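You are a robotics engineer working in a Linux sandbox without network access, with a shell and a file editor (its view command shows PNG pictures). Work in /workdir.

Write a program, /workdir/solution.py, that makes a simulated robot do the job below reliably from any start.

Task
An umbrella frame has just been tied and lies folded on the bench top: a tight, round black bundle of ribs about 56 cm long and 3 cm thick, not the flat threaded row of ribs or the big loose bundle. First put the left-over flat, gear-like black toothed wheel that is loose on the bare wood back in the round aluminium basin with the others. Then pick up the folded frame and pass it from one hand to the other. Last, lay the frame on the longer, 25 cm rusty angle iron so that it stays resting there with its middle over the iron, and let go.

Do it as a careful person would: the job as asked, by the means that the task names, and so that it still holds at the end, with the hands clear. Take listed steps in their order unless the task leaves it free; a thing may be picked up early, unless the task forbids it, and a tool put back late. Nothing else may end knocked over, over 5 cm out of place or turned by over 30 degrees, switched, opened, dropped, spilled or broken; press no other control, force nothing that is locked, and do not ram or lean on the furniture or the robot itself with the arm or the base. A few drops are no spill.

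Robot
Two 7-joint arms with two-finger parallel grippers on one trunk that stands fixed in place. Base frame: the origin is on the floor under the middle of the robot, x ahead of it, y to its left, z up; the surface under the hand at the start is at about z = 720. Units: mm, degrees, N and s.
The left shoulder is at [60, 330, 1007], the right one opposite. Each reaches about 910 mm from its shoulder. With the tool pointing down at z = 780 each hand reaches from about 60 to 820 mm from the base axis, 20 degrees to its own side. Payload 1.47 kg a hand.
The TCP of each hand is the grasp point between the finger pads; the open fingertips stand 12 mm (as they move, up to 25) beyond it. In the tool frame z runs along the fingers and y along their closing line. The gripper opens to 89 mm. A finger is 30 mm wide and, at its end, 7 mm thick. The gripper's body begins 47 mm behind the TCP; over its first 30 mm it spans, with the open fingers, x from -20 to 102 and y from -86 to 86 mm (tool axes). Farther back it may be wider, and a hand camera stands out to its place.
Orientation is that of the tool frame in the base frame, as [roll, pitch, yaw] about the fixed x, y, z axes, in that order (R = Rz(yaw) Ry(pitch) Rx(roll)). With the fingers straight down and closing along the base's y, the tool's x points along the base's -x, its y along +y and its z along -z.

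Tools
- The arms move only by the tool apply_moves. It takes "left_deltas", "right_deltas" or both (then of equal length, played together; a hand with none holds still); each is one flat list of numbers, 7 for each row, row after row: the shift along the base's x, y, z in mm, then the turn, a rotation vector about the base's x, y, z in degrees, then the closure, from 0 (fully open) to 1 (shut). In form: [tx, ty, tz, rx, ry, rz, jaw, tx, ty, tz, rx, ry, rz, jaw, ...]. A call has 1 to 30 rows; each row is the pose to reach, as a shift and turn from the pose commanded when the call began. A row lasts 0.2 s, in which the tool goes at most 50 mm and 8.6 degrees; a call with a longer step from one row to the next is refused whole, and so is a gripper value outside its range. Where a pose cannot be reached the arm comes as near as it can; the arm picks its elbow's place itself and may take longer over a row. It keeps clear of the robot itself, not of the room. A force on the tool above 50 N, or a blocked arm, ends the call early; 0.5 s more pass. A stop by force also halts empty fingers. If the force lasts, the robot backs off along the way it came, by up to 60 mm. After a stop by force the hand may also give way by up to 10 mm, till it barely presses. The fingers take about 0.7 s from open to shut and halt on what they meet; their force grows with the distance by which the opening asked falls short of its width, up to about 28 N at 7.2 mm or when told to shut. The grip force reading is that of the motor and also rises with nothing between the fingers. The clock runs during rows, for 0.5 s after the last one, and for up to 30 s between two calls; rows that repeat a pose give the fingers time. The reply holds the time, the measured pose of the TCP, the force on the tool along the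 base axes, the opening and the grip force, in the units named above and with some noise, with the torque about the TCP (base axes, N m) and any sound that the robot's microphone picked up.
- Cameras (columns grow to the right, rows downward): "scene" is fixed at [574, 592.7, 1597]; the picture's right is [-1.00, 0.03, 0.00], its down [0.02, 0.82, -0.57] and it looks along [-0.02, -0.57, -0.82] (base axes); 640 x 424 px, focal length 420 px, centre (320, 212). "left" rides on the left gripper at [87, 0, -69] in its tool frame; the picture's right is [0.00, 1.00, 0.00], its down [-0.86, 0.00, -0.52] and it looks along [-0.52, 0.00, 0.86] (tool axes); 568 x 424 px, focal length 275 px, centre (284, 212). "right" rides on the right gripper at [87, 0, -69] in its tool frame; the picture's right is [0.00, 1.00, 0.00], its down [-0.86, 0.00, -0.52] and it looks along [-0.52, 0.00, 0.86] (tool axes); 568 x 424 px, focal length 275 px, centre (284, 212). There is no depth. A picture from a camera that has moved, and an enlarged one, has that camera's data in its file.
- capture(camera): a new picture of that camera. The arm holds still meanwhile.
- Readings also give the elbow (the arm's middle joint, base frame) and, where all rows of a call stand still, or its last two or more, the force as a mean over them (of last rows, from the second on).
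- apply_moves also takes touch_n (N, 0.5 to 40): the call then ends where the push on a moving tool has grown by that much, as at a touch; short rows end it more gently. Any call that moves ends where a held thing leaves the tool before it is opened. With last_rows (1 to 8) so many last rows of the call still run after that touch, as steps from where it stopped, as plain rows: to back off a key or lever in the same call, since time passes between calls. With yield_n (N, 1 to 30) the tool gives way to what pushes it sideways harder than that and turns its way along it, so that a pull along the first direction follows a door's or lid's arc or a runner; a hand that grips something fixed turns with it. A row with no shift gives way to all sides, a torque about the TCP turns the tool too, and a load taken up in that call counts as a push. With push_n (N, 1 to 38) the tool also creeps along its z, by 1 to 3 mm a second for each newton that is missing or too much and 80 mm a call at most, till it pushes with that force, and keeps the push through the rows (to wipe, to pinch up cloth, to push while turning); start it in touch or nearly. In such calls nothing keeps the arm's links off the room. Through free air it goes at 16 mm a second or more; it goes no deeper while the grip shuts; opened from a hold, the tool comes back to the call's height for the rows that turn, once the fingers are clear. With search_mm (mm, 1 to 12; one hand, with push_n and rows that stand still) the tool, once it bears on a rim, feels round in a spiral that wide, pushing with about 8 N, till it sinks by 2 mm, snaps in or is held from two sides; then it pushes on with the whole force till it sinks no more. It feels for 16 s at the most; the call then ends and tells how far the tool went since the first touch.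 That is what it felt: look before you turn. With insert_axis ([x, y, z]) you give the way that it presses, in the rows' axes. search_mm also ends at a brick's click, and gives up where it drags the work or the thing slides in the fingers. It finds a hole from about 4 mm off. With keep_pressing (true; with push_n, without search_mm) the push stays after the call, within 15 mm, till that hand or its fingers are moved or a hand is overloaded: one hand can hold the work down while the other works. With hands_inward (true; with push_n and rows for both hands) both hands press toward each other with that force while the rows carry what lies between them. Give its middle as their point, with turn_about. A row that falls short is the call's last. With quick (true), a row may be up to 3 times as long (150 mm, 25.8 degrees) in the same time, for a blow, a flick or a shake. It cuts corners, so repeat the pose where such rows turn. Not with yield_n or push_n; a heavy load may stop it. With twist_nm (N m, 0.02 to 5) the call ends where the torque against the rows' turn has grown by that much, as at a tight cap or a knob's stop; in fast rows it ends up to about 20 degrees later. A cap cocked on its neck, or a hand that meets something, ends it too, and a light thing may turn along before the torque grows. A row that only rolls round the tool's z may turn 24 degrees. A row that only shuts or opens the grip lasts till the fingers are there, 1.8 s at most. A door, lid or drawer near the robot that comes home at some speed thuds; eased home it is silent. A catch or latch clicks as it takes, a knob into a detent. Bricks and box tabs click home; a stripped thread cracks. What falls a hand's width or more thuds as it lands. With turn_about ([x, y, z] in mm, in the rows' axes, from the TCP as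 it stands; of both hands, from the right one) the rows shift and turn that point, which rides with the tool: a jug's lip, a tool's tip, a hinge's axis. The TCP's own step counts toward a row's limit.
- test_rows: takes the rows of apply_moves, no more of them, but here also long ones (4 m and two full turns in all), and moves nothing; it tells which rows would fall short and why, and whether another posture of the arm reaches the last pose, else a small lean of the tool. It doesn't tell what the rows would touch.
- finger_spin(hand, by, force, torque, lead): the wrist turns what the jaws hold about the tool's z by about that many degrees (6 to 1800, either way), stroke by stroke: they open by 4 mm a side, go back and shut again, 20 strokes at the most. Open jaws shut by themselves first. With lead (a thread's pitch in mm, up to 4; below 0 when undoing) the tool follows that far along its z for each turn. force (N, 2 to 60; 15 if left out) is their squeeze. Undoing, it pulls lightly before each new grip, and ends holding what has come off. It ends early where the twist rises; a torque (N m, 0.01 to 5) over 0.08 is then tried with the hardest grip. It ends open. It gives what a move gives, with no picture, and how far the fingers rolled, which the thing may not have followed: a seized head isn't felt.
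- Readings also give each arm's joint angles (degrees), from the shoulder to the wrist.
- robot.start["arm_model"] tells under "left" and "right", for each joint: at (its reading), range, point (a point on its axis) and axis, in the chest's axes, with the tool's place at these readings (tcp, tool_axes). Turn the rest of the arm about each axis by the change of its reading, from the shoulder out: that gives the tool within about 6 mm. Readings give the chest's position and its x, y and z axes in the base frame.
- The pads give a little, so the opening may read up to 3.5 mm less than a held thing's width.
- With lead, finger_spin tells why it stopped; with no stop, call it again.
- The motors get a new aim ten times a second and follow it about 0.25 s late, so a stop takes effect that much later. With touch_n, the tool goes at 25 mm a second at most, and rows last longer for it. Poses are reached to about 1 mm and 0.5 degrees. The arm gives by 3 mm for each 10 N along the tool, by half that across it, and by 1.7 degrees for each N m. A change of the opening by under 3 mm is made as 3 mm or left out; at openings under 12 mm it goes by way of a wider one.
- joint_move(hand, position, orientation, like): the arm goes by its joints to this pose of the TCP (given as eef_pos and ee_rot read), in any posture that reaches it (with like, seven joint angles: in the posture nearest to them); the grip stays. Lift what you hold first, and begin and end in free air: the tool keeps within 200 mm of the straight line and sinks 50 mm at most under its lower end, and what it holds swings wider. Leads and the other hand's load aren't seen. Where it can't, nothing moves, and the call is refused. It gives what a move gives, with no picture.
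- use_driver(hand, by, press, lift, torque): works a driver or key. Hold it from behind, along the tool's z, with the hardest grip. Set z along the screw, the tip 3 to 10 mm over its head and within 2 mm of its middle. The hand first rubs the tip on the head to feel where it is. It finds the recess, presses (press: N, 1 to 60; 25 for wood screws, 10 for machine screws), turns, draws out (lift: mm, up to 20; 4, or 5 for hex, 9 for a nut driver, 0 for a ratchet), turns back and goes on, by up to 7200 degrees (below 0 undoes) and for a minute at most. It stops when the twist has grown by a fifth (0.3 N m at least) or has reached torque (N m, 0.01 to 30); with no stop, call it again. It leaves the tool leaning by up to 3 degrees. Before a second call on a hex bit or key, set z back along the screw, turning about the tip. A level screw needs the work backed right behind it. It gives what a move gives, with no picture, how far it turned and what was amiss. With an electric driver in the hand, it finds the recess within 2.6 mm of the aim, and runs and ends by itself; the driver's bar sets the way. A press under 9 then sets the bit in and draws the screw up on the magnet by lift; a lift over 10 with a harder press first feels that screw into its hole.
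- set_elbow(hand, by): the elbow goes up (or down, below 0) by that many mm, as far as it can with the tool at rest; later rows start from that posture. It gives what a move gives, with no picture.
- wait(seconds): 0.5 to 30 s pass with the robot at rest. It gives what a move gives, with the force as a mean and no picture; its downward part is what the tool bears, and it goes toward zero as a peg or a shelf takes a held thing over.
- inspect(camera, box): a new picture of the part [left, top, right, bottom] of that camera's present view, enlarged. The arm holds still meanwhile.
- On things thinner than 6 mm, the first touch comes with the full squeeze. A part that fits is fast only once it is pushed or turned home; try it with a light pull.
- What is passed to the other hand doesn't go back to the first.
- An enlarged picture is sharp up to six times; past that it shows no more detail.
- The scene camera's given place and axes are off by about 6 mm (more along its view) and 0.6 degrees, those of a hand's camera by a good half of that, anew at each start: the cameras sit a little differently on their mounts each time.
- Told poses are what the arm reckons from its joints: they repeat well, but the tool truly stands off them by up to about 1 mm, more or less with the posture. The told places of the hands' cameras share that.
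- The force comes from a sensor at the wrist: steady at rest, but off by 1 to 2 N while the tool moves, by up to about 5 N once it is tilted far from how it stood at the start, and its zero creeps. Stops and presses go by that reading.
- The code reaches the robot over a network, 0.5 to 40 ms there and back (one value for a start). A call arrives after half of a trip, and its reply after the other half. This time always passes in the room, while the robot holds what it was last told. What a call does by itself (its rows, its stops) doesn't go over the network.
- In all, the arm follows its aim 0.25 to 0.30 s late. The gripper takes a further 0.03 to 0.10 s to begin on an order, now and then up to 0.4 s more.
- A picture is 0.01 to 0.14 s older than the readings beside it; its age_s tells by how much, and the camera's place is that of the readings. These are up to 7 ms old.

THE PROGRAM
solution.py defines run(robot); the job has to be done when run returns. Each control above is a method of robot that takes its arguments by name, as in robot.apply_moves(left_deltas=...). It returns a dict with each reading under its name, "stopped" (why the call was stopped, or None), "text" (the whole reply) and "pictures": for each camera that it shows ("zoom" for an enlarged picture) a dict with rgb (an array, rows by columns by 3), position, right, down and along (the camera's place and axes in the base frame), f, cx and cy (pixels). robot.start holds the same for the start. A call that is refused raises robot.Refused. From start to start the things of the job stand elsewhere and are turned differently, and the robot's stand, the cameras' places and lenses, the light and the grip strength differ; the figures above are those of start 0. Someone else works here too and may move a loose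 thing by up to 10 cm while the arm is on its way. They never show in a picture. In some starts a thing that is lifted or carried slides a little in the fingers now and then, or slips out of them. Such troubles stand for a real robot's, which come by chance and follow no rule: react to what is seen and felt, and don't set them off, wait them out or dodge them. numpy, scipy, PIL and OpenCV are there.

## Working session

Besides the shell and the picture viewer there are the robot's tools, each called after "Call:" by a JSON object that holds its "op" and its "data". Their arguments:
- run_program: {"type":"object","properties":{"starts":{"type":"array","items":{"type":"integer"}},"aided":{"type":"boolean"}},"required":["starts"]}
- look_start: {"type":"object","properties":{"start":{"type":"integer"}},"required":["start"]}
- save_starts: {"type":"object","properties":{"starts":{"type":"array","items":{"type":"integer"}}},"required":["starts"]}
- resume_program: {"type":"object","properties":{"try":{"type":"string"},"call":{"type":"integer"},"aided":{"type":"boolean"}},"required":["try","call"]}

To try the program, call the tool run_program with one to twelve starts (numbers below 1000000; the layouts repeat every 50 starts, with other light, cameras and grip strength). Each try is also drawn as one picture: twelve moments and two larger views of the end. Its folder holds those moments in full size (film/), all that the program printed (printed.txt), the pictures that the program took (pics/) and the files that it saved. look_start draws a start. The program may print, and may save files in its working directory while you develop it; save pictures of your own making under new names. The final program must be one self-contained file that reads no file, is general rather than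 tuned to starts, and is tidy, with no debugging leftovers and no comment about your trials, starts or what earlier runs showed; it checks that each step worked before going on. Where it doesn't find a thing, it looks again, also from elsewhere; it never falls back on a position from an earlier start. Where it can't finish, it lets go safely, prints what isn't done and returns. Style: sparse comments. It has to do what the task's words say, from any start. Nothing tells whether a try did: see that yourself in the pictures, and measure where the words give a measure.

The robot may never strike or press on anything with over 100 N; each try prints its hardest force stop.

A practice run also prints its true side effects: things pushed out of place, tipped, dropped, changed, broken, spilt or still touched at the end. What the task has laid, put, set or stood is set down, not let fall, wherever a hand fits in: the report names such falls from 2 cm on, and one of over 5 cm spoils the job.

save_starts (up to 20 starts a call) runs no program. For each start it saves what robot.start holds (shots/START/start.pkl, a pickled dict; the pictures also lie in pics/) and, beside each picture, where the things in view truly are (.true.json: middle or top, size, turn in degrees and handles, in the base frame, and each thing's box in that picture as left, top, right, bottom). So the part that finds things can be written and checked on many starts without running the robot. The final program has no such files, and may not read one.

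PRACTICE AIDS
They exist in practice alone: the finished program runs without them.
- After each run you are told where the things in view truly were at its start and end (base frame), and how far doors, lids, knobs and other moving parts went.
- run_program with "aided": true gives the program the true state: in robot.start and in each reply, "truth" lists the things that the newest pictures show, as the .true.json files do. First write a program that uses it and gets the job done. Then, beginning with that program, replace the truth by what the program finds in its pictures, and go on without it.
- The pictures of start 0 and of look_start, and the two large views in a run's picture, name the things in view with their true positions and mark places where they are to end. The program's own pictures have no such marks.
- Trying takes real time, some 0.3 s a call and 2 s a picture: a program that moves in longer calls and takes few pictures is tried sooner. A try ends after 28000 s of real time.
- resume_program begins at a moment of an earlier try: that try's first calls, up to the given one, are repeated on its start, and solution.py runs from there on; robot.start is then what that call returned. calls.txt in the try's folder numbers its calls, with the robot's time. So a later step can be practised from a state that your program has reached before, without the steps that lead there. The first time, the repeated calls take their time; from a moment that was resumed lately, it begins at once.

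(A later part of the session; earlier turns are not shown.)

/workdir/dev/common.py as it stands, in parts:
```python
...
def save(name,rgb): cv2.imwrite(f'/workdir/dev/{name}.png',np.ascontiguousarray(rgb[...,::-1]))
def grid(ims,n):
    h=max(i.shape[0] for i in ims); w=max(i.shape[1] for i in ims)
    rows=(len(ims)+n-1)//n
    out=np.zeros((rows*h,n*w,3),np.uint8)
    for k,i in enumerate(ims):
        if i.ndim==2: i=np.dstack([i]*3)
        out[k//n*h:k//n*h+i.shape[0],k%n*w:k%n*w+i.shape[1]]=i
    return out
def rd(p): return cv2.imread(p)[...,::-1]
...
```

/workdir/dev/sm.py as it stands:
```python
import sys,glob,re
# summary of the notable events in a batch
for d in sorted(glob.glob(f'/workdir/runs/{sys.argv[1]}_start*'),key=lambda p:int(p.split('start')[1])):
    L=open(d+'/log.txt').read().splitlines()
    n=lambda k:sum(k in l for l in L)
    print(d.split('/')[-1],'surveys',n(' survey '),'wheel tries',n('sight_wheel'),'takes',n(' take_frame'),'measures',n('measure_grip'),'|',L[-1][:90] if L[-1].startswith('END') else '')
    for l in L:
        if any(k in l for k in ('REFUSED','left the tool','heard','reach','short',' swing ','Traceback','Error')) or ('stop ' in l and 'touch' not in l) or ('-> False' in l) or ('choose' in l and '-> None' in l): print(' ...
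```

Call:
{"op": "run_program", "data": {"starts": [0,9,2,8,25], "aided": true}}

```text
start 0: the program ran to its end; ended at 131 s after 72 calls; force stops 0; side effects: none; picture: runs/012_start0/film.png
truly, at the start (base frame, mm): fallen notch middle [771.0, -120.0, 726.0], turned -131.0 degrees; aluminium basin middle [650.0, 248.0, 750.0], turned -90.0 degrees; folded umbrella frame middle [490.0, -170.0, 733.0], turned -90.0 degrees; angle iron rest middle [675.0, -266.0, 734.0], turned 137.0 degrees; threaded umbrella rib middle [372.0, 171.0, 722.0], turned 95.0 degrees; threaded umbrella rib middle [368.0, 170.0, 722.0], turned 95.0 degrees; threaded umbrella rib middle [377.0, 171.0, 722.0], turned 95.0 degrees; threaded umbrella rib middle [363.0, 170.0, 722.0], turned 95.0 degrees; threaded umbrella rib middle [382.0, 171.0, 722.0], turned 95.0 degrees; threaded umbrella rib middle [358.0, 169.0, 722.0], turned 95.0 degrees; threaded umbrella rib middle [387.0, 172.0, 722.0], turned 95.0 degrees; threaded umbrella rib middle [353.0, 169.0, 722.0], turned 95.0 degrees; stretcher middle [360.0, 314.0, 724.0], turned to -0.0 degrees (shut 0.0, open 165.0); stretcher middle [355.0, 314.0, 724.0], turned to -0.0 degrees (shut 0.0, open 165.0); stretcher middle [365.0, 315.0, 724.0], turned to -0.0 degrees (shut 0.0, open 165.0); stretcher middle [350.0, 313.0, 724.0], turned to -0.0 degrees (shut 0.0, open 165.0)
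truly, at the end (base frame, mm): fallen notch middle [606.0, 210.0, 769.0], turned 93.0 degrees; aluminium basin middle [650.0, 248.0, 750.0], turned -90.0 degrees; folded umbrella frame middle [672.0, -268.0, 761.0], turned -133.0 degrees; angle iron rest middle [675.0, -266.0, 734.0], turned 137.0 degrees; yellow long-shanked nippers middle [475.0, 326.0, 725.0], turned -107.0 degrees; threaded umbrella rib middle [387.0, 172.0, 722.0], turned 95.0 degrees; threaded umbrella rib middle [382.0, 171.0, 722.0], turned 95.0 degrees; threaded umbrella rib middle [377.0, 171.0, 722.0], turned 95.0 degrees; threaded umbrella rib middle [372.0, 171.0, 722.0], turned 95.0 degrees; threaded umbrella rib middle [368.0, 170.0, 722.0], turned 95.0 degrees; threaded umbrella rib middle [363.0, 170.0, 722.0], turned 95.0 degrees; handle of the yellow long-shanked nippers middle [445.0, 331.0, 725.0], turned to 15.0 degrees (shut 0.0, open 15.0); threaded umbrella rib middle [358.0, 169.0, 722.0], turned 95.0 degrees; threaded umbrella rib middle [353.0, 169.0, 722.0], turned 95.0 degrees; stretcher middle [375.0, 315.0, 724.0], turned to -0.0 degrees (shut 0.0, open 165.0); stretcher middle [370.0, 315.0, 724.0], turned to -0.0 degrees (shut 0.0, open 165.0)
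truly, parts that move: stretcher turns from 0 (shut) to 165 (open) degrees: -0 at the start, -0 to -0 on the way, -0 at the end; stretcher turns from 0 (shut) to 165 (open) degrees: -0 at the start, -0 to -0 on the way, -0 at the end; stretcher turns from 0 (shut) to 165 (open) degrees: -0 at the start, -0 to -0 on the way, -0 at the end; stretcher turns from 0 (shut) to 165 (open) degrees: -0 at the start, -0 to -0 on the way, -0 at the end; stretcher turns from 0 (shut) to 165 (open) degrees: -0 at the start, -0 to -0 on the way, -0 at the end; stretcher turns from 0 (shut) to 165 (open) degrees: -0 at the start, -0 to -0 on the way, -0 at the end; handle of the yellow long-shanked nippers turns from 0 (shut) to 15 (open) degrees: 15 at the start, 15 to 15 on the way, 15 at the end; stretcher turns from 0 (shut) to 165 (open) degrees: -0 at the start, -0 to -0 on the way, -0 at the end
END across 3.5 along 0.8 z 761 skew 0 tilt 6 wheel r 58 z 769

start 9: the program ran to its end; ended at 123 s after 75 calls; force stops 0; side effects: none; picture: runs/012_start9/film.png
truly, at the start (base frame, mm): fallen notch middle [446.0, -203.0, 726.0], turned -112.0 degrees; aluminium basin middle [550.0, 198.0, 750.0], turned -90.0 degrees; folded umbrella frame middle [390.0, -220.0, 733.0], turned -90.0 degrees; angle iron rest middle [600.0, -117.0, 734.0], turned 6.0 degrees; yellow long-shanked nippers middle [375.0, 276.0, 725.0], turned -107.0 degrees; threaded umbrella rib middle [287.0, 122.0, 722.0], turned 95.0 degrees; threaded umbrella rib middle [282.0, 121.0, 722.0], turned 95.0 degrees; threaded umbrella rib middle [277.0, 121.0, 722.0], turned 95.0 degrees; threaded umbrella rib middle [272.0, 121.0, 722.0], turned 95.0 degrees; threaded umbrella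 rib middle [268.0, 120.0, 722.0], turned 95.0 degrees; threaded umbrella rib middle [263.0, 120.0, 722.0], turned 95.0 degrees; threaded umbrella rib middle [258.0, 119.0, 722.0], turned 95.0 degrees; handle of the yellow long-shanked nippers middle [345.0, 281.0, 725.0], turned to 15.0 degrees (shut 0.0, open 15.0); threaded umbrella rib middle [253.0, 119.0, 722.0], turned 95.0 degrees; stretcher middle [275.0, 265.0, 724.0], turned to -0.0 degrees (shut 0.0, open 165.0); stretcher middle [270.0, 265.0, 724.0], turned to -0.0 degrees (shut 0.0, open 165.0)
truly, at the end (base frame, mm): fallen notch middle [545.0, 161.0, 767.0], turned -96.0 degrees; aluminium basin middle [550.0, 198.0, 750.0], turned -90.0 degrees; folded umbrella frame middle [601.0, -123.0, 760.0], turned -115.0 degrees; angle iron rest middle [600.0, -117.0, 734.0], turned 6.0 degrees; handle of the yellow long-shanked nippers middle [345.0, 281.0, 725.0], turned to 15.0 degrees (shut 0.0, open 15.0); microfibre cloth middle [882.0, -332.0, 723.0], its own corners [[783.0, -229.0, 725.0], [778.0, -426.0, 723.0], [976.0, -432.0, 723.0], [981.0, -235.0, 724.0]], 100% lying open; grey-green phone middle [705.0, 435.0, 738.0], turned -79.0 degrees; threaded umbrella rib middle [287.0, 122.0, 722.0], turned 95.0 degrees
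truly, parts that move: handle of the yellow long-shanked nippers turns from 0 (shut) to 15 (open) degrees: 15 at the start, 15 to 15 on the way, 15 at the end; stretcher turns from 0 (shut) to 165 (open) degrees: -0 at the start, -0 to -0 on the way, -0 at the end; stretcher turns from 0 (shut) to 165 (open) degrees: -0 at the start, -0 to -0 on the way, -0 at the end; spare end of the tie wire of the set turns from -130 (shut) to 130 (open) degrees: 0 at the start, 0 to 0 on the way, 0 at the end; stretcher turns from 0 (shut) to 165 (open) degrees: -0 at the start, -0 to -0 on the way, -0 at the end; stretcher turns from 0 (shut) to 165 (open) degrees: -0 at the start, -0 to -0 on the way, -0 at the end; spare end of the tie wire of the set turns from -130 (shut) to 130 (open) degrees: 0 at the start, 0 to 0 on the way, 0 at the end; stretcher turns from 0 (shut) to 165 (open) degrees: -0 at the start, -0 to -0 on the way, -0 at the end
END across -6.1 along 0.4 z 760 skew -31 tilt 7 wheel r 37 z 767

start 2: the program ran to its end; ended at 121 s after 72 calls; force stops 0; side effects: none; picture: runs/012_start2/film.png
truly, at the start (base frame, mm): fallen notch middle [537.0, -46.0, 726.0], turned -7.0 degrees; aluminium basin middle [550.0, 298.0, 750.0], turned -90.0 degrees; folded umbrella frame middle [390.0, -120.0, 733.0], turned -90.0 degrees; angle iron rest middle [715.0, -230.0, 734.0], turned 102.0 degrees; threaded umbrella rib middle [287.0, 222.0, 722.0], turned 95.0 degrees; threaded umbrella rib middle [282.0, 221.0, 722.0], turned 95.0 degrees; threaded umbrella rib middle [277.0, 221.0, 722.0], turned 95.0 degrees; threaded umbrella rib middle [272.0, 221.0, 722.0], turned 95.0 degrees; threaded umbrella rib middle [268.0, 220.0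, 722.0], turned 95.0 degrees; threaded umbrella rib middle [263.0, 220.0, 722.0], turned 95.0 degrees; threaded umbrella rib middle [258.0, 219.0, 722.0], turned 95.0 degrees; threaded umbrella rib middle [253.0, 219.0, 722.0], turned 95.0 degrees; yellow long-shanked nippers middle [375.0, 376.0, 725.0], turned -107.0 degrees; stretcher middle [275.0, 365.0, 724.0], turned to -0.0 degrees (shut 0.0, open 165.0); handle of the yellow long-shanked nippers middle [345.0, 381.0, 725.0], turned to 15.0 degrees (shut 0.0, open 15.0); stretcher middle [270.0, 365.0, 724.0], turned to -0.0 degrees (shut 0.0, open 165.0)
truly, at the end (base frame, mm): fallen notch middle [549.0, 291.0, 768.0], turned 1.0 degrees; aluminium basin middle [550.0, 298.0, 750.0], turned -90.0 degrees; folded umbrella frame middle [706.0, -233.0, 760.0], turned -141.0 degrees; angle iron rest middle [715.0, -230.0, 734.0], turned 102.0 degrees; microfibre cloth middle [882.0, -232.0, 723.0], its own corners [[783.0, -129.0, 725.0], [778.0, -326.0, 723.0], [976.0, -332.0, 723.0], [981.0, -135.0, 724.0]], 100% lying open
truly, parts that move: stretcher turns from 0 (shut) to 165 (open) degrees: -0 at the start, -0 to -0 on the way, -0 at the end; handle of the yellow long-shanked nippers turns from 0 (shut) to 15 (open) degrees: 15 at the start, 15 to 15 on the way, 15 at the end; stretcher turns from 0 (shut) to 165 (open) degrees: -0 at the start, -0 to -0 on the way, -0 at the end; stretcher turns from 0 (shut) to 165 (open) degrees: -0 at the start, -0 to -0 on the way, -0 at the end; stretcher turns from 0 (shut) to 165 (open) degrees: -0 at the start, -0 to -0 on the way, -0 at the end; spare end of the tie wire of the set turns from -130 (shut) to 130 (open) degrees: 0 at the start, 0 to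 0 on the way, -0 at the end; spare end of the tie wire of the set turns from -130 (shut) to 130 (open) degrees: 0 at the start, 0 to 0 on the way, -0 at the end; spare end of the tie wire of the set turns from -130 (shut) to 130 (open) degrees: -0 at the start, -0 to -0 on the way, -0 at the end
END across 9.4 along -1.1 z 760 skew 27 tilt 6 wheel r 7 z 768

start 8: the program ran to its end; ended at 122 s after 71 calls; force stops 0; side effects: spilled 3 ml or g; something was spilt; picture: runs/012_start8/film.png
truly, at the start (base frame, mm): fallen notch middle [822.0, 105.0, 726.0], turned -81.0 degrees; aluminium basin middle [650.0, 298.0, 750.0], turned -90.0 degrees; folded umbrella frame middle [490.0, -120.0, 733.0], turned -90.0 degrees; angle iron rest middle [642.0, -208.0, 734.0], turned 36.0 degrees; threaded umbrella rib middle [387.0, 222.0, 722.0], turned 95.0 degrees; threaded umbrella rib middle [382.0, 221.0, 722.0], turned 95.0 degrees; threaded umbrella rib middle [377.0, 221.0, 722.0], turned 95.0 degrees; threaded umbrella rib middle [372.0, 221.0, 722.0], turned 95.0 degrees; threaded umbrella rib middle [368.0, 220.0, 722.0], turned 95.0 degrees; threaded umbrella rib middle [363.0, 220.0, 722.0], turned 95.0 degrees; threaded umbrella rib middle [358.0, 219.0, 722.0], turned 95.0 degrees; threaded umbrella rib middle [353.0, 219.0, 722.0], turned 95.0 degrees; stretcher middle [375.0, 365.0, 724.0], turned to -0.0 degrees (shut 0.0, open 165.0); yellow long-shanked nippers middle [475.0, 376.0, 725.0], turned -107.0 degrees; stretcher middle [370.0, 365.0, 724.0], turned to -0.0 degrees (shut 0.0, open 165.0); stretcher middle [365.0, 365.0, 724.0], turned to -0.0 degrees (shut 0.0, open 165.0)
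truly, at the end (base frame, mm): fallen notch middle [646.0, 289.0, 766.0], turned -66.0 degrees; aluminium basin middle [650.0, 298.0, 750.0], turned -90.0 degrees; folded umbrella frame middle [634.0, -204.0, 760.0], turned -54.0 degrees; angle iron rest middle [642.0, -208.0, 734.0], turned 36.0 degrees; threaded umbrella rib middle [387.0, 222.0, 722.0], turned 95.0 degrees; threaded umbrella rib middle [382.0, 221.0, 722.0], turned 95.0 degrees; threaded umbrella rib middle [377.0, 221.0, 722.0], turned 95.0 degrees; threaded umbrella rib middle [372.0, 221.0, 722.0], turned 95.0 degrees; threaded umbrella rib middle [368.0, 220.0, 722.0], turned 95.0 degrees; threaded umbrella rib middle [363.0, 220.0, 722.0], turned 95.0 degrees; yellow long-shanked nippers middle [475.0, 376.0, 725.0], turned -107.0 degrees; threaded umbrella rib middle [358.0, 219.0, 722.0], turned 95.0 degrees; threaded umbrella rib middle [353.0, 219.0, 722.0], turned 95.0 degrees; handle of the yellow long-shanked nippers middle [445.0, 381.0, 725.0], turned to 15.0 degrees (shut 0.0, open 15.0); stretcher middle [375.0, 365.0, 724.0], turned to -0.0 degrees (shut 0.0, open 165.0); stretcher middle [370.0, 365.0, 724.0], turned to -0.0 degrees (shut 0.0, open 165.0)
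truly, parts that move: stretcher turns from 0 (shut) to 165 (open) degrees: -0 at the start, -0 to -0 on the way, -0 at the end; stretcher turns from 0 (shut) to 165 (open) degrees: -0 at the start, -0 to -0 on the way, -0 at the end; stretcher turns from 0 (shut) to 165 (open) degrees: -0 at the start, -0 to -0 on the way, -0 at the end; handle of the yellow long-shanked nippers turns from 0 (shut) to 15 (open) degrees: 15 at the start, 15 to 15 on the way, 15 at the end; spare end of the tie wire of the set turns from -130 (shut) to 130 (open) degrees: 0 at the start, 0 to 0 on the way, -0 at the end; spare end of the tie wire of the set turns from -130 (shut) to 130 (open) degrees: 0 at the start, 0 to 0 on the way, 0 at the end; spare end of the tie wire of the set turns from -130 (shut) to 130 (open) degrees: -0 at the start, -0 to -0 on the way, -0 at the end; spare end of the tie wire of the set turns from -130 (shut) to 130 (open) degrees: 0 at the start, 0 to 0 on the way, 0 at the end
END across 7.9 along -4.1 z 760 skew 0 tilt 6 wheel r 10 z 766

start 25: the program ran to its end; ended at 123 s after 72 calls; force stops 0; side effects: none; picture: runs/012_start25/film.png
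truly, at the start (base frame, mm): fallen notch middle [334.0, -45.0, 726.0], turned 65.0 degrees; aluminium basin middle [550.0, 248.0, 750.0], turned -90.0 degrees; folded umbrella frame middle [390.0, -170.0, 733.0], turned -90.0 degrees; angle iron rest middle [656.0, -66.0, 734.0], turned -124.0 degrees; yellow long-shanked nippers middle [375.0, 326.0, 725.0], turned -107.0 degrees; handle of the yellow long-shanked nippers middle [345.0, 331.0, 725.0], turned to 15.0 degrees (shut 0.0, open 15.0); stretcher middle [275.0, 315.0, 724.0], turned to -0.0 degrees (shut 0.0, open 165.0); stretcher middle [270.0, 315.0, 724.0], turned to -0.0 degrees (shut 0.0, open 165.0); clear rivet box middle [374.0, 464.0, 732.0], turned -98.0 degrees; stretcher middle [265.0, 315.0, 724.0], turned to -0.0 degrees (shut 0.0, open 165.0); stretcher middle [260.0, 314.0, 724.0], turned to -0.0 degrees (shut 0.0, open 165.0); stretcher middle [255.0, 314.0, 724.0], turned to -0.0 degrees (shut 0.0, open 165.0); stretcher middle [250.0, 313.0, 724.0], turned to -0.0 degrees (shut 0.0, open 165.0); threaded umbrella rib middle [287.0, 172.0, 722.0], turned 95.0 degrees; stretcher middle [246.0, 313.0, 724.0], turned to -0.0 degrees (shut 0.0, open 165.0); threaded umbrella rib middle [282.0, 171.0, 722.0], turned 95.0 degrees
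truly, at the end (base frame, mm): fallen notch middle [544.0, 241.0, 770.0], turned 96.0 degrees; aluminium basin middle [550.0, 248.0, 750.0], turned -90.0 degrees; folded umbrella frame middle [652.0, -60.0, 760.0], turned -28.0 degrees; angle iron rest middle [656.0, -66.0, 734.0], turned -124.0 degrees; yellow long-shanked nippers middle [375.0, 326.0, 725.0], turned -107.0 degrees; microfibre cloth middle [882.0, -282.0, 723.0], its own corners [[783.0, -179.0, 725.0], [778.0, -376.0, 723.0], [976.0, -382.0, 723.0], [981.0, -185.0, 724.0]], 100% lying open; handle of the yellow long-shanked nippers middle [345.0, 331.0, 725.0], turned to 15.0 degrees (shut 0.0, open 15.0); threaded umbrella rib middle [287.0, 172.0, 722.0], turned 95.0 degrees
truly, parts that move: handle of the yellow long-shanked nippers turns from 0 (shut) to 15 (open) degrees: 15 at the start, 15 to 15 on the way, 15 at the end; stretcher turns from 0 (shut) to 165 (open) degrees: -0 at the start, -0 to -0 on the way, -0 at the end; stretcher turns from 0 (shut) to 165 (open) degrees: -0 at the start, -0 to -0 on the way, -0 at the end; stretcher turns from 0 (shut) to 165 (open) degrees: -0 at the start, -0 to -0 on the way, -0 at the end; stretcher turns from 0 (shut) to 165 (open) degrees: -0 at the start, -0 to -0 on the way, -0 at the end; stretcher turns from 0 (shut) to 165 (open) degrees: -0 at the start, -0 to -0 on the way, -0 at the end; stretcher turns from 0 (shut) to 165 (open) degrees: -0 at the start, -0 to -0 on the way, -0 at the end; stretcher turns from 0 (shut) to 165 (open) degrees: -0 at the start, -0 to -0 on the way, -0 at the end
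END across -6.7 along -2.7 z 760 skew 6 tilt 6 wheel r 9 z 770
```

```bash
cd /workdir; python3 dev/sm.py 012
```

```text
012_start0 surveys 3 wheel tries 1 takes 1 measures 3 | END across 3.5 along 0.8 z 761 skew 0 tilt 6 wheel r 58 z 769
      #17 test_rows every row is in reach
      #52 test_rows every row is in reach
012_start2 surveys 3 wheel tries 1 takes 1 measures 3 | END across 9.4 along -1.1 z 760 skew 27 tilt 6 wheel r 7 z 768
      #17 test_rows every row is in reach
      #51 test_rows every row is in reach
012_start8 surveys 3 wheel tries 1 takes 1 measures 3 | END across 7.9 along -4.1 z 760 skew 0 tilt 6 wheel r 10 z 766
      #17 test_rows every row is in reach
      #51 test_rows every row is in reach
012_start9 surveys 3 wheel tries 1 takes 1 measures 3 | END across -6.1 along 0.4 z 760 skew -31 tilt 7 wheel r 37 z 767
      #17 test_rows every row is in reach
      #21 test_rows every row is in reach
      #55 test_rows every row is in reach
012_start25 surveys 3 wheel tries 1 takes 1 measures 3 | END across -6.7 along -2.7 z 760 skew 6 tilt 6 wheel r 9 z 770
      #17 test_rows every row is in reach
      #51 test_rows every row is in reach
```

```bash
cd /workdir; cut -c1-200 runs/012_start8/log.txt | head -14; sed -n 14,30p runs/012_start8/calls.txt | tr '\n' ';'; cd dev; python3 -c "
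from common import *
ps=sorted(glob.glob('../runs/012_start8/pics/*left.png'))
print([p[-12:] for p in ps])
save('g0',grid([rd(p) for p in (ps[2],ps[3],ps[4],ps[6])],2))"
```

```text
#8 t8 survey (fn) -> True (wheel [824.9 108.  726.5] basin [648. 292. 780.] frame Rod([ 493.4 -120.9  732.3] y90.2 e0.0) iron Rod([ 646.1 -206.3  748. ] y35.8 e0.0) front 304.00)
#9 t14 choose (left) -> (8.26 Pose([822.5 107.5 750.6] [-180.   30. -170.])) 
#11 t18 hover (left Pose([822.5 107.5 795.6] [-180.   30. -170.]) 46.00) -> True [  20.   63.   -2.   58.  -24.   35. -134.]
#12 t18 sight_wheel (left) -> True (([817.6, 101.6, 726.5]), [822.0, 105.0, 726.0])
#15 t23 set_fingers (left 0) -> None 23.6
#16 t24 take_wheel (left) -> True 
   #17 test_rows every row is in reach 
#17 t24 choose (left fn) -> (0.00 Pose([648.  292.  794.4] [ 180.    0. -150.])) 
   #21 stop touch [648.1, 292.5, 790.2] [320.4, -519.3, 1050.2] 23.6 88.7
#22 t34 set_fingers (left 40) -> None 39.6
#24 t37 put_down (left) -> True 
#24 t37 set_wheel_down (left) -> True 
#33 t46 survey (fn) -> True (wheel None basin [648. 292. 780.] frame Rod([ 493.5 -121.   732.4] y90.3 e0.0) iron Rod([ 646.1 -206.   748. ] y35.8 e0.0) front 304.00)
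#33 t46 choose (left) -> (0.00 Pose([493.2 -51.  746.9] [180.  -0.  90.])) 
14 21.6 s apply_moves;15 23.1 s apply_moves;16 24.3 s apply_moves;17 24.4 s test_rows;18 28.3 s apply_moves;19 28.3 s capture;20 28.3 s capture;21 32.7 s apply_moves;22 34.0 s apply_moves;23 35.2 s apply_moves;24 36.7 s apply_moves;25 38.9 s joint_move;26 40.0 s apply_moves;27 41.7 s joint_move;28 41.7 s capture;29 41.7 s capture;30 43.9 s joint_move;['000_left.png', '003_left.png', '008_left.png', '014_left.png', '023_left.png', '034_left.png', '039_left.png', '046_left.png', '069_left.png', '073_left.png', '083_left.png', '087_left.png']
```

View /workdir/dev/g0.png

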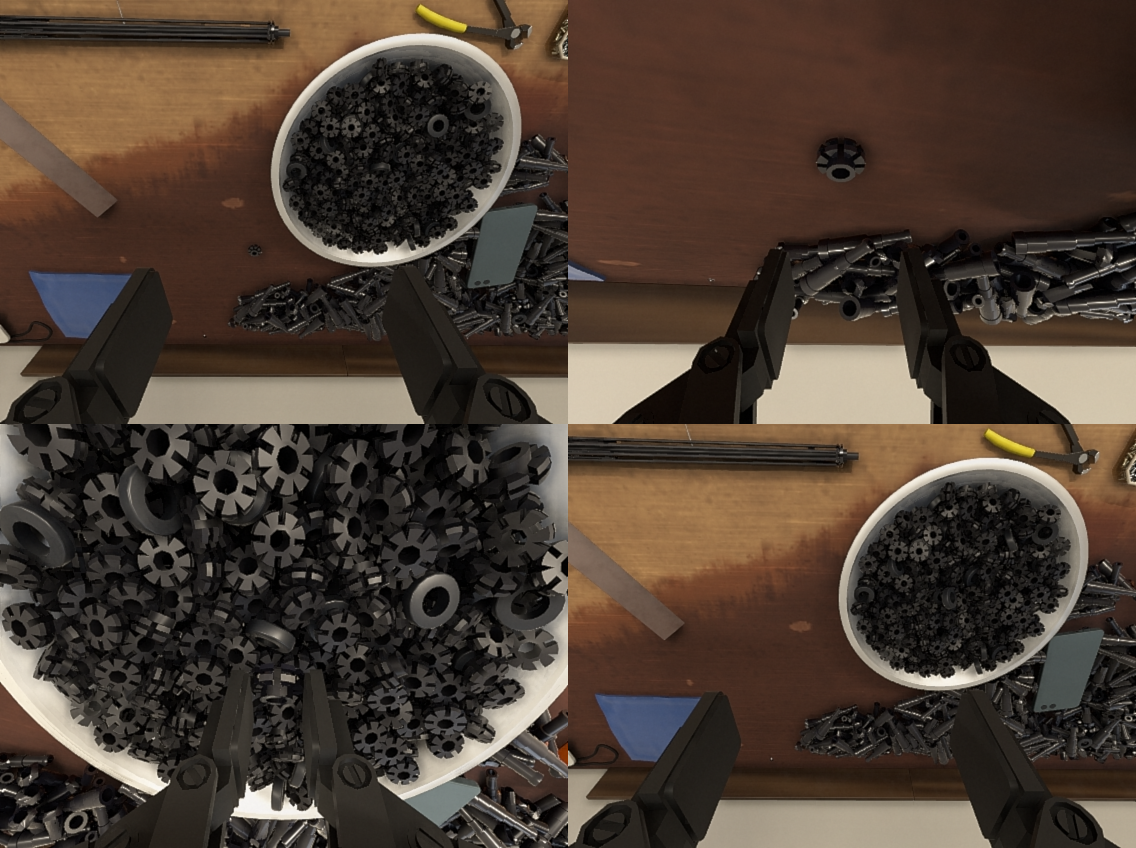

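```bash
cd /workdir/dev; python3 -c "
from common import *
R='../runs/012_start8/pics/'
out=[]
for a,b in (('003_left','034_left'),('008_left','039_left'),('004_right','035_right'),('009_right','040_right')):
    A,B=rd(R+a+'.png').astype(float),rd(R+b+'.png').astype(float)
    d=np.abs(cv2.GaussianBlur(A,(0,0),1)-cv2.GaussianBlur(B*A.mean()/B.mean(),(0,0),1)).max(2)
    o=(B*0.6).astype(np.uint8); o[...,1]=np.maximum(o[...,1],np.clip((d-10)*10,0,255)); out.append(o)
save('g0',grid(out,2))"; cat ../runs/012_start8/printed.txt; ls ../runs/012_start8
```

```text
END across 7.9 along -4.1 z 760 skew 0 tilt 6 wheel r 10 z 766
calls.txt
film
film.png
log.txt
pics
printed.txt
solution.py
```

View /workdir/dev/g0.png

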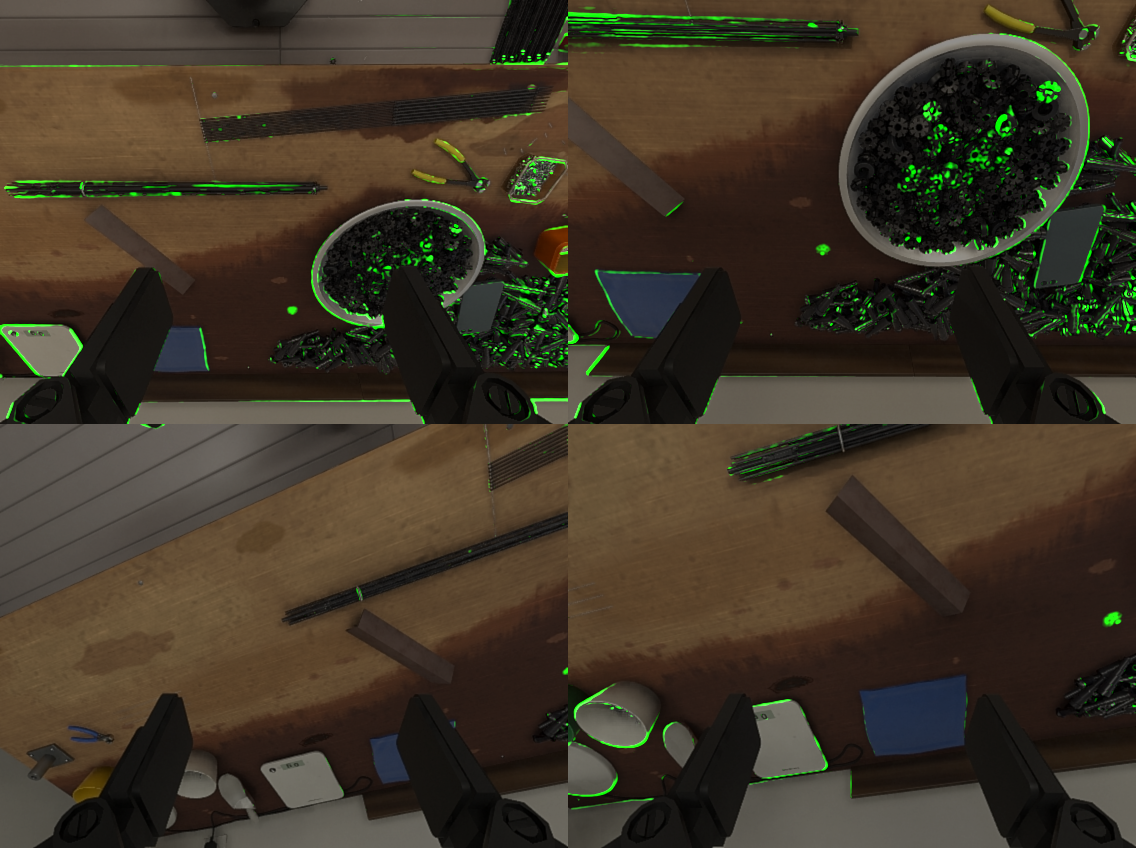

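```bash
cd /workdir; ls; ls dev; wc -l dev/p*.py; cat dev/mk.sh
```

```text
dev
pics
runs
shots
solution.py
start0
common.py
e_post.py
e_rel.py
explib.py
final.py
g0.png
g1.png
g2.png
mk.sh
p1_vision.py
p2_plan.py
p3_arms.py
p4_job.py
p9_debug.py
sm.py
t2.py
t3.py
t4.py
t5.py
t6.py
tv.py
  379 dev/p1_vision.py
  261 dev/p2_plan.py
  168 dev/p3_arms.py
  383 dev/p4_job.py
   70 dev/p9_debug.py
 1261 total
cd /workdir/dev
cat p1_vision.py p2_plan.py p3_arms.py p4_job.py > final.py
if [ "$1" = final ]; then cp final.py ../solution.py; else cat final.py p9_debug.py $1 > ../solution.py; fi
python3 -c "import ast;ast.parse(open('/workdir/solution.py').read())"
```

```bash
cd /workdir; cat dev/p4_job.py
```

```text
# ---------------------------------------------------------------- the job

CARRY = BENCH + FRAME_R + 62
TURNING = {"left": np.array([480.0, -60.0, CARRY]), "right": np.array([520.0, -270.0, CARRY])}
SURVEYS = [{"left": (360, 80, 1100), "right": (360, -340, 1100)}, {"left": (590, 150, 1050), "right": (610, -270, 1050)},
           {"left": (520, -30, 1050), "right": (560, -480, 1050)}, {"left": (400, 330, 1100), "right": (400, -110, 1100)}]
PARKING = {hand: lookout(hand, (320, 520 * SIDE[hand], 1050)) for hand in SIDE}


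def same_height(known):
    def prior(rod):
        sign = np.sign(rod.axis @ known.axis)
        return [(rod.middle[2] - known.middle[2] + end * (sign * rod.axis[2] - known.axis[2])) / 2
                for end in (-FRAME_HALF, FRAME_HALF)]
    return prior


def between_pads(rod, pose):
    """The held frame in the tool's axes."""
    grip = to_tool(rod, pose)
    return Rod(grip.middle * [1, 0, 1], unit(grip.axis * [1, 0, 1]))


def pinch_point(grip):
    return grip.middle - grip.middle[0] / grip.axis[0] * grip.axis


def middle_over(rod, iron, margin):
    offset = rod.middle - iron.middle
    return abs(offset @ iron.axis) < IRON_HALF - 25 and abs(np.cross(iron.axis, offset)[2]) < margin


class Job:
    def __init__(self, robot):
        self.arms = Arms(robot)
        self.bench = Bench()
        self.wheel = self.lost_at = self.grip = None
        self.lookalikes = []
        self.todo = ["the wheel is not in the basin", "the frame is not passed over", "the frame is not on the iron"]

    def survey(self, wanted):
        """Looks over the bench from more and more places until wanted() holds."""
        arms, bench, views = self.arms, self.bench, []
        for number, places in enumerate(SURVEYS):
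            for hand in sorted(SIDE, key=lambda hand: SIDE[hand] * (arms.pose(hand).point[1] - places[hand][1])):
                arms.swing(hand, lookout(hand, places[hand]), opening=89)
            views += [arms.look(hand) for hand in SIDE]
            if number == 0:
                continue
            basin = find_basin(views)
            bench.basin = bench.basin if basin is None else basin
            bench.iron = find_iron(views) or bench.iron and find_iron(views, bench.iron.middle)
            bench.frame = find_frame(views, bench.iron)
            if bench.basin is None:
                continue
            sightings = [found for view in views for found in find_wheels(view, bench.solids())]
            self.wheel = self.likely_wheel(sightings, self.lost_at, 180)
            if self.wheel is not None and not self.lookalikes:
                self.lookalikes = [middle for _, middle in sightings if flat_distance(middle, self.wheel) > 40]
            bench.chart(views, self.wheel)
            if wanted():
                return True
        return False

    def skim(self, hand, goals, outline, margin):
        """Poses through the goals, raised as far as outline(pose) needs to pass over the things on the bench."""
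        arms = self.arms
        poses = arms.path(hand, goals, 20, 5)
        levels = []
        for pose in poses:
            points = outline(pose)
            tops = np.minimum(self.bench.height(points, frame=self.grip is None), BENCH + BASIN_H + 8)
            levels.append(pose.point[2] + max((tops - points[:, 2]).max() + margin, 0))
        levels = np.maximum.accumulate(levels)
        for k in range(len(levels) - 1, 0, -1):
            levels[k - 1] = max(levels[k - 1], levels[k] - 15)
        here = arms.pose(hand)
        rise = arms.path(hand, [raised(here, levels[0] - poses[0].point[2])], 15, 5)
        return rise + [raised(pose, level - pose.point[2]) for pose, level in zip(poses, levels)]

    # The wheel

    def likely_wheel(self, sightings, expected, leeway):
        """The best sighting; near the expected place a fainter one will do, unless it was there all along."""
        best, wheel = 0.75, None
        for score, middle in sightings:
            if expected is not None and flat_distance(middle, expected) < leeway:
                score += 0.3 * all(flat_distance(middle, other) > 20 for other in self.lookalikes)
            if score > best:
                best, wheel = score, middle
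        return wheel

    def holds_wheel(self, hand):
        return self.arms.jaw[hand] == 1 and 7 < self.arms.width(hand) < 30

    def return_wheel(self):
        arms, bench = self.arms, self.bench
        self.survey(lambda: self.wheel is not None and bench.frame and bench.iron)
        for _ in range(6):
            if self.wheel is None:
                raise Failure("no loose wheel or no basin in sight")
            hand = min(SIDE, key=lambda hand: 2 * min(option[0] for option in wheel_grasps(bench, hand, self.wheel))
                       + min(20, *(option[0] for option in basin_poses(bench, hand))))
            arms.swing(OTHER[hand], PARKING[OTHER[hand]])
            taken = self.take_wheel(hand)
            placed = taken and self.set_wheel_down(hand)
            self.lost_at = None if placed else arms.pose(hand).point
            self.survey(lambda: bench.frame and bench.iron and (placed or self.wheel is not None))
            if self.wheel is None and taken and (placed or flat_distance(self.lost_at, bench.basin) < BASIN_R + 30):
                return
        raise Failure("the wheel could not be moved")

    def sight_wheel(self, hand):
        """Looks for the wheel under the hand, then from higher up."""
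        for lift in (0, 110):
            if lift:
                self.arms.move(hand, raised(self.arms.pose(hand), lift))
            view = self.arms.look(hand)
            wheel = self.likely_wheel(find_wheels(view, self.bench.solids(), around(self.wheel, 170), 1.0), self.wheel, 25)
            if wheel is not None:
                self.wheel = wheel
                self.bench.chart([view], wheel)
                return True
        return False

    def take_wheel(self, hand):
        arms = self.arms
        for _ in range(6):
            aim = self.wheel
            option = arms.choose(hand, wheel_grasps(self.bench, hand, aim))
            if option is None:
                return False
            pose = option[1]
            arms.hover(hand, raised(pose, 45), WHEEL_OPENING)
            if not self.sight_wheel(hand):
                return False
            if flat_distance(aim, self.wheel) > 14 or not arms.is_at(hand, raised(pose, 45)):
                continue
            pose = Pose(pose.point + self.wheel - aim, pose.axes)
            arms.move(hand, raised(pose, 20))
            arms.feel(hand, pose, 4)
            if arms.pose(hand).point[2] < pose.point[2] + 4:
                arms.set_fingers(hand, 0)
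            if self.holds_wheel(hand) and arms.move(hand, raised(pose, 12), step=8) and self.holds_wheel(hand):
                return True
            arms.move(hand, raised(pose, 45), opening=WHEEL_OPENING, step=15)
        return False

    def set_wheel_down(self, hand):
        """Sets the wheel on the heap or, failing that, where the other hand can get it; True for the heap."""
        arms, bench = self.arms, self.bench

        def outline(pose):
            return np.vstack([hand_outline(pose, opening) for opening in (24, 70)])

        def route(option):
            return self.skim(hand, [option[1]], outline, 14)

        for _ in range(3):
            option = arms.choose(hand, basin_poses(bench, hand), route)
            if option is None:
                break
            arrived = arms.follow(hand, route(option))
            if not self.holds_wheel(hand):
                return False
            basin = find_basin([arms.look(hand), arms.look("scene")])
            if basin is not None and flat_distance(basin, bench.basin) > 25:
                bench.basin = basin
            elif arrived:
                return self.put_down(hand)
        option = arms.choose(hand, relay_poses(bench, hand), route)
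        if option:
            arms.follow(hand, route(option))
        self.put_down(hand)
        return False

    def put_down(self, hand):
        """Lowers what the hand holds until it rests and lets go; False if it was gone before."""
        arms = self.arms
        here = arms.pose(hand)
        if arms.width(hand) > 7:
            arms.feel(hand, raised(here, BENCH - 2 - lowest_tip(here, arms.width(hand))), 2, step=2.5)
        held = arms.width(hand) > 7
        # Opening on while rising frees pieces of the heap that may wedge between the fingers.
        arms.set_fingers(hand, 40)
        arms.draw_back(hand, 10, opening=66)
        arms.draw_back(hand, 40, opening=89)
        return held

    # The frame

    def holds_frame(self, hand):
        return self.arms.jaw[hand] == 1 and 18 < self.arms.width(hand) < 34

    def take_frame(self, hand, passing):
        arms, bench, watcher = self.arms, self.bench, OTHER[hand]
        for _ in range(5):
            option = arms.choose(hand, frame_grasps(bench, hand, passing))
            if option is None:
                return False
            pose, aim = option[1], bench.frame
            self.watch(watcher, aim, pose.point)
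            arms.hover(hand, raised(pose, 45), FRAME_OPENING)
            views = [arms.look(hand), arms.look(watcher)]
            sighting = fit_frame(views, aim, same_height(aim), leeway=130)
            if sighting is None:
                return False
            bench.frame = sighting.rod
            before, now = to_tool(aim, pose), to_tool(bench.frame, pose)
            if np.linalg.norm(now.middle - before.middle) > 15 or now.axis @ before.axis < 0.995:
                continue
            if not arms.is_at(hand, raised(pose, 45)):
                continue
            now = to_tool((fit_frame(views[:1], bench.frame, same_height(aim), leeway=24) or sighting).rod, pose)
            turned = Rotation.from_rotvec([0, 0, np.arctan(now.axis[1] / now.axis[0])]).as_matrix()
            pose = Pose(pose.point + pinch_point(now)[1] * pose.axes[:, 1], pose.axes @ turned)
            arms.move(hand, raised(pose, 30))
            arms.feel(hand, pose, 4)
            if arms.pose(hand).point[2] < pose.point[2] + 4:
                arms.set_fingers(hand, 0)
            if self.holds_frame(hand):
                self.grip = between_pads(bench.frame, arms.pose(hand))
                return True
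            arms.set_fingers(hand, FRAME_OPENING)
            arms.move(hand, raised(pose, 45))
        return False

    def watch(self, hand, rod, working):
        option = self.arms.choose(hand, watching_poses(hand, rod, working))
        self.arms.swing(hand, option[1] if option else PARKING[hand], opening=89)

    def measure_grip(self, hand, view):
        """Updates how the frame lies in the hand from another camera's picture, and gives its place."""
        pose, grip = self.arms.pose(hand), self.grip

        def pinched(rod):
            held = to_tool(rod, pose)
            return [pinch_point(held)[1] / 2, held.axis[1] * 100, (pinch_point(held)[2] - pinch_point(grip)[2]) / 4]

        sighting = fit_frame([view], from_tool(grip, pose), pinched, leeway=90)
        if sighting:
            held = between_pads(sighting.rod, pose)
            slid = 0 if sighting.has_end else (grip.middle - held.middle) @ held.axis
            self.grip = Rod(held.middle + slid * held.axis, held.axis)
        return from_tool(self.grip, pose)

    def carrying(self, hand, rod, roll=0.0):
        """The way to take the held frame over rod's place; a wide turn is made level, over the open bench."""
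        arms = self.arms
        goals = [holding_pose(self.grip, rod, roll)]
        if arms.turn_to(hand, goals[0]) > 30:
            goals[:0] = [holding_pose(self.grip, Rod(TURNING[hand], heading(bearing(axis))))
                         for axis in (from_tool(self.grip, arms.pose(hand)).axis, rod.axis)]
        return self.skim(hand, goals, lambda pose: frame_outline(from_tool(self.grip, pose)), 28)

    def carry(self, hand, rod, roll=0.0):
        return self.arms.follow(hand, self.carrying(hand, rod, roll)) and self.holds_frame(hand)

    def present(self, hand, toward):
        """Holds the frame level and square in front of the robot, close to where it is."""
        middle = from_tool(self.grip, self.arms.pose(hand)).middle
        rod = Rod(np.array([*np.clip(middle[:2], [390, -230], [520, -110]), CARRY]), np.array([0.0, toward, 0.0]))
        self.carry(hand, rod)
        return self.holds_frame(hand)

    def pass_frame(self, giver):
        arms, taker = self.arms, OTHER[giver]
        away = np.array([0.0, 120.0 * SIDE[taker], 0.0])
        for _ in range(4):
            if not self.present(giver, SIDE[taker]):
                return False
            self.watch(taker, from_tool(self.grip, arms.pose(giver)), arms.pose(giver).point)
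            rod = self.measure_grip(giver, arms.look(taker))
            if abs(elevation(rod.axis)) > 4 or not self.holds_frame(giver):
                continue
            pose = gripping_pose(Rod(rod.middle, -rod.axis), max(GRIP_OFFSET, 2 * GRIP_OFFSET + self.grip.middle[0]))
            beside = Pose(pose.point + away + 150 * UP, pose.axes)
            arms.swing(taker, beside)
            if arms.move(taker, raised(pose, 50), opening=FRAME_OPENING + 12) and self.holds_frame(giver):
                arms.feel(taker, pose, 3, step=5)
                if arms.is_at(taker, pose):
                    arms.set_fingers(taker, 0)
            if self.holds_frame(taker):
                self.grip = between_pads(rod, arms.pose(taker))
                arms.set_fingers(giver, FRAME_OPENING + 12)
                passed, here = self.holds_frame(taker), arms.pose(giver)
                arms.move(giver, raised(here, 60), Pose(here.point - away + 200 * UP, here.axes))
                return passed
            arms.set_fingers(taker, FRAME_OPENING + 12)
            arms.move(taker, raised(pose, 50), beside)
        return False

    def hand_over(self):
        """Gets the frame into the hand that is better placed to lay it, by way of the other."""
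        bench = self.bench
        for _ in range(5):
            if not (bench.frame and bench.iron):
                raise Failure("no frame or no iron in sight")
            taker = min(SIDE, key=lambda hand: flat_distance(SHOULDERS[hand], bench.iron.middle))
            if self.take_frame(OTHER[taker], True) and self.pass_frame(OTHER[taker]):
                return taker
            self.let_go()
            self.survey(lambda: bench.frame and bench.iron)
        raise Failure("the frame could not be passed")

    def lay_frame(self, hand):
        arms, bench, watcher = self.arms, self.bench, OTHER[hand]

        def laid(option, lift):
            rest = resting_rod(bench.iron, *option[2])
            return Rod(rest.middle + lift * UP, option[3] * rest.axis), option[4]

        for _ in range(5):
            if not self.holds_frame(hand):
                return
            option = arms.choose(hand, lay_options(bench, hand, self.grip), lambda option: self.carrying(hand, *laid(option, 35)))
            if option is None:
                raise Failure("the iron is out of reach")
            aim = bench.iron
            self.watch(watcher, laid(option, 0)[0], option[1].point)
            if not self.carry(hand, *laid(option, 35)):
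                continue
            views = [arms.look(watcher), arms.look(hand)]
            self.measure_grip(hand, views[0])
            iron = find_iron(views, aim.middle) or aim
            bench.iron = Rod(iron.middle, iron.axis * np.sign(iron.axis @ aim.axis))
            if flat_distance(iron.middle, aim.middle) > 20 or bench.iron.axis @ aim.axis < 0.99:
                continue
            pose = holding_pose(self.grip, *laid(option, 0))
            if not (arms.move(hand, raised(pose, 15), step=15, turn=3) and self.holds_frame(hand)):
                continue
            arms.feel(hand, raised(pose, -12), 2.5, step=2)
            if not self.holds_frame(hand):
                return
            rod = self.measure_grip(hand, arms.look(watcher))
            if middle_over(rod, bench.iron, 18) and abs(rod.middle[2] - laid(option, 0)[0].middle[2]) < 12:
                arms.set_fingers(hand, 40)
                arms.draw_back(hand, 50)
                return
            arms.move(hand, raised(arms.pose(hand), 35), step=15)

    def frame_rests(self):
        frame, iron = self.bench.frame, self.bench.iron
        return over_ridge(frame, iron) and middle_over(frame, iron, 22) and abs(frame.axis @ iron.axis) < 0.87

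    def rest_frame(self, hand):
        """From here on only the receiving hand touches the frame."""
        bench = self.bench
        for _ in range(5):
            if self.holds_frame(hand) or self.take_frame(hand, False):
                self.lay_frame(hand)
            self.let_go()
            if not self.survey(lambda: bench.frame and bench.iron):
                raise Failure("no frame or no iron in sight")
            if self.frame_rests():
                return
        raise Failure("the frame does not stay on the iron")

    def let_go(self):
        """Sets down whatever a hand still holds."""
        for hand in SIDE:
            if self.arms.jaw[hand] == 1:
                if self.grip is not None and self.holds_frame(hand):
                    self.present(hand, np.copysign(1, from_tool(self.grip, self.arms.pose(hand)).axis[1]))
                self.put_down(hand)

    def run(self):
        self.return_wheel()
        self.todo.pop(0)
        taker = self.hand_over()
        self.todo.pop(0)
        self.rest_frame(taker)


def run(robot):
    job = Job(robot)
    try:
        job.run()
    except (Failure, robot.Refused) as trouble:
        print(f"Stopped ({trouble}): {'; '.join(job.todo)}.")
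        job.let_go()
```

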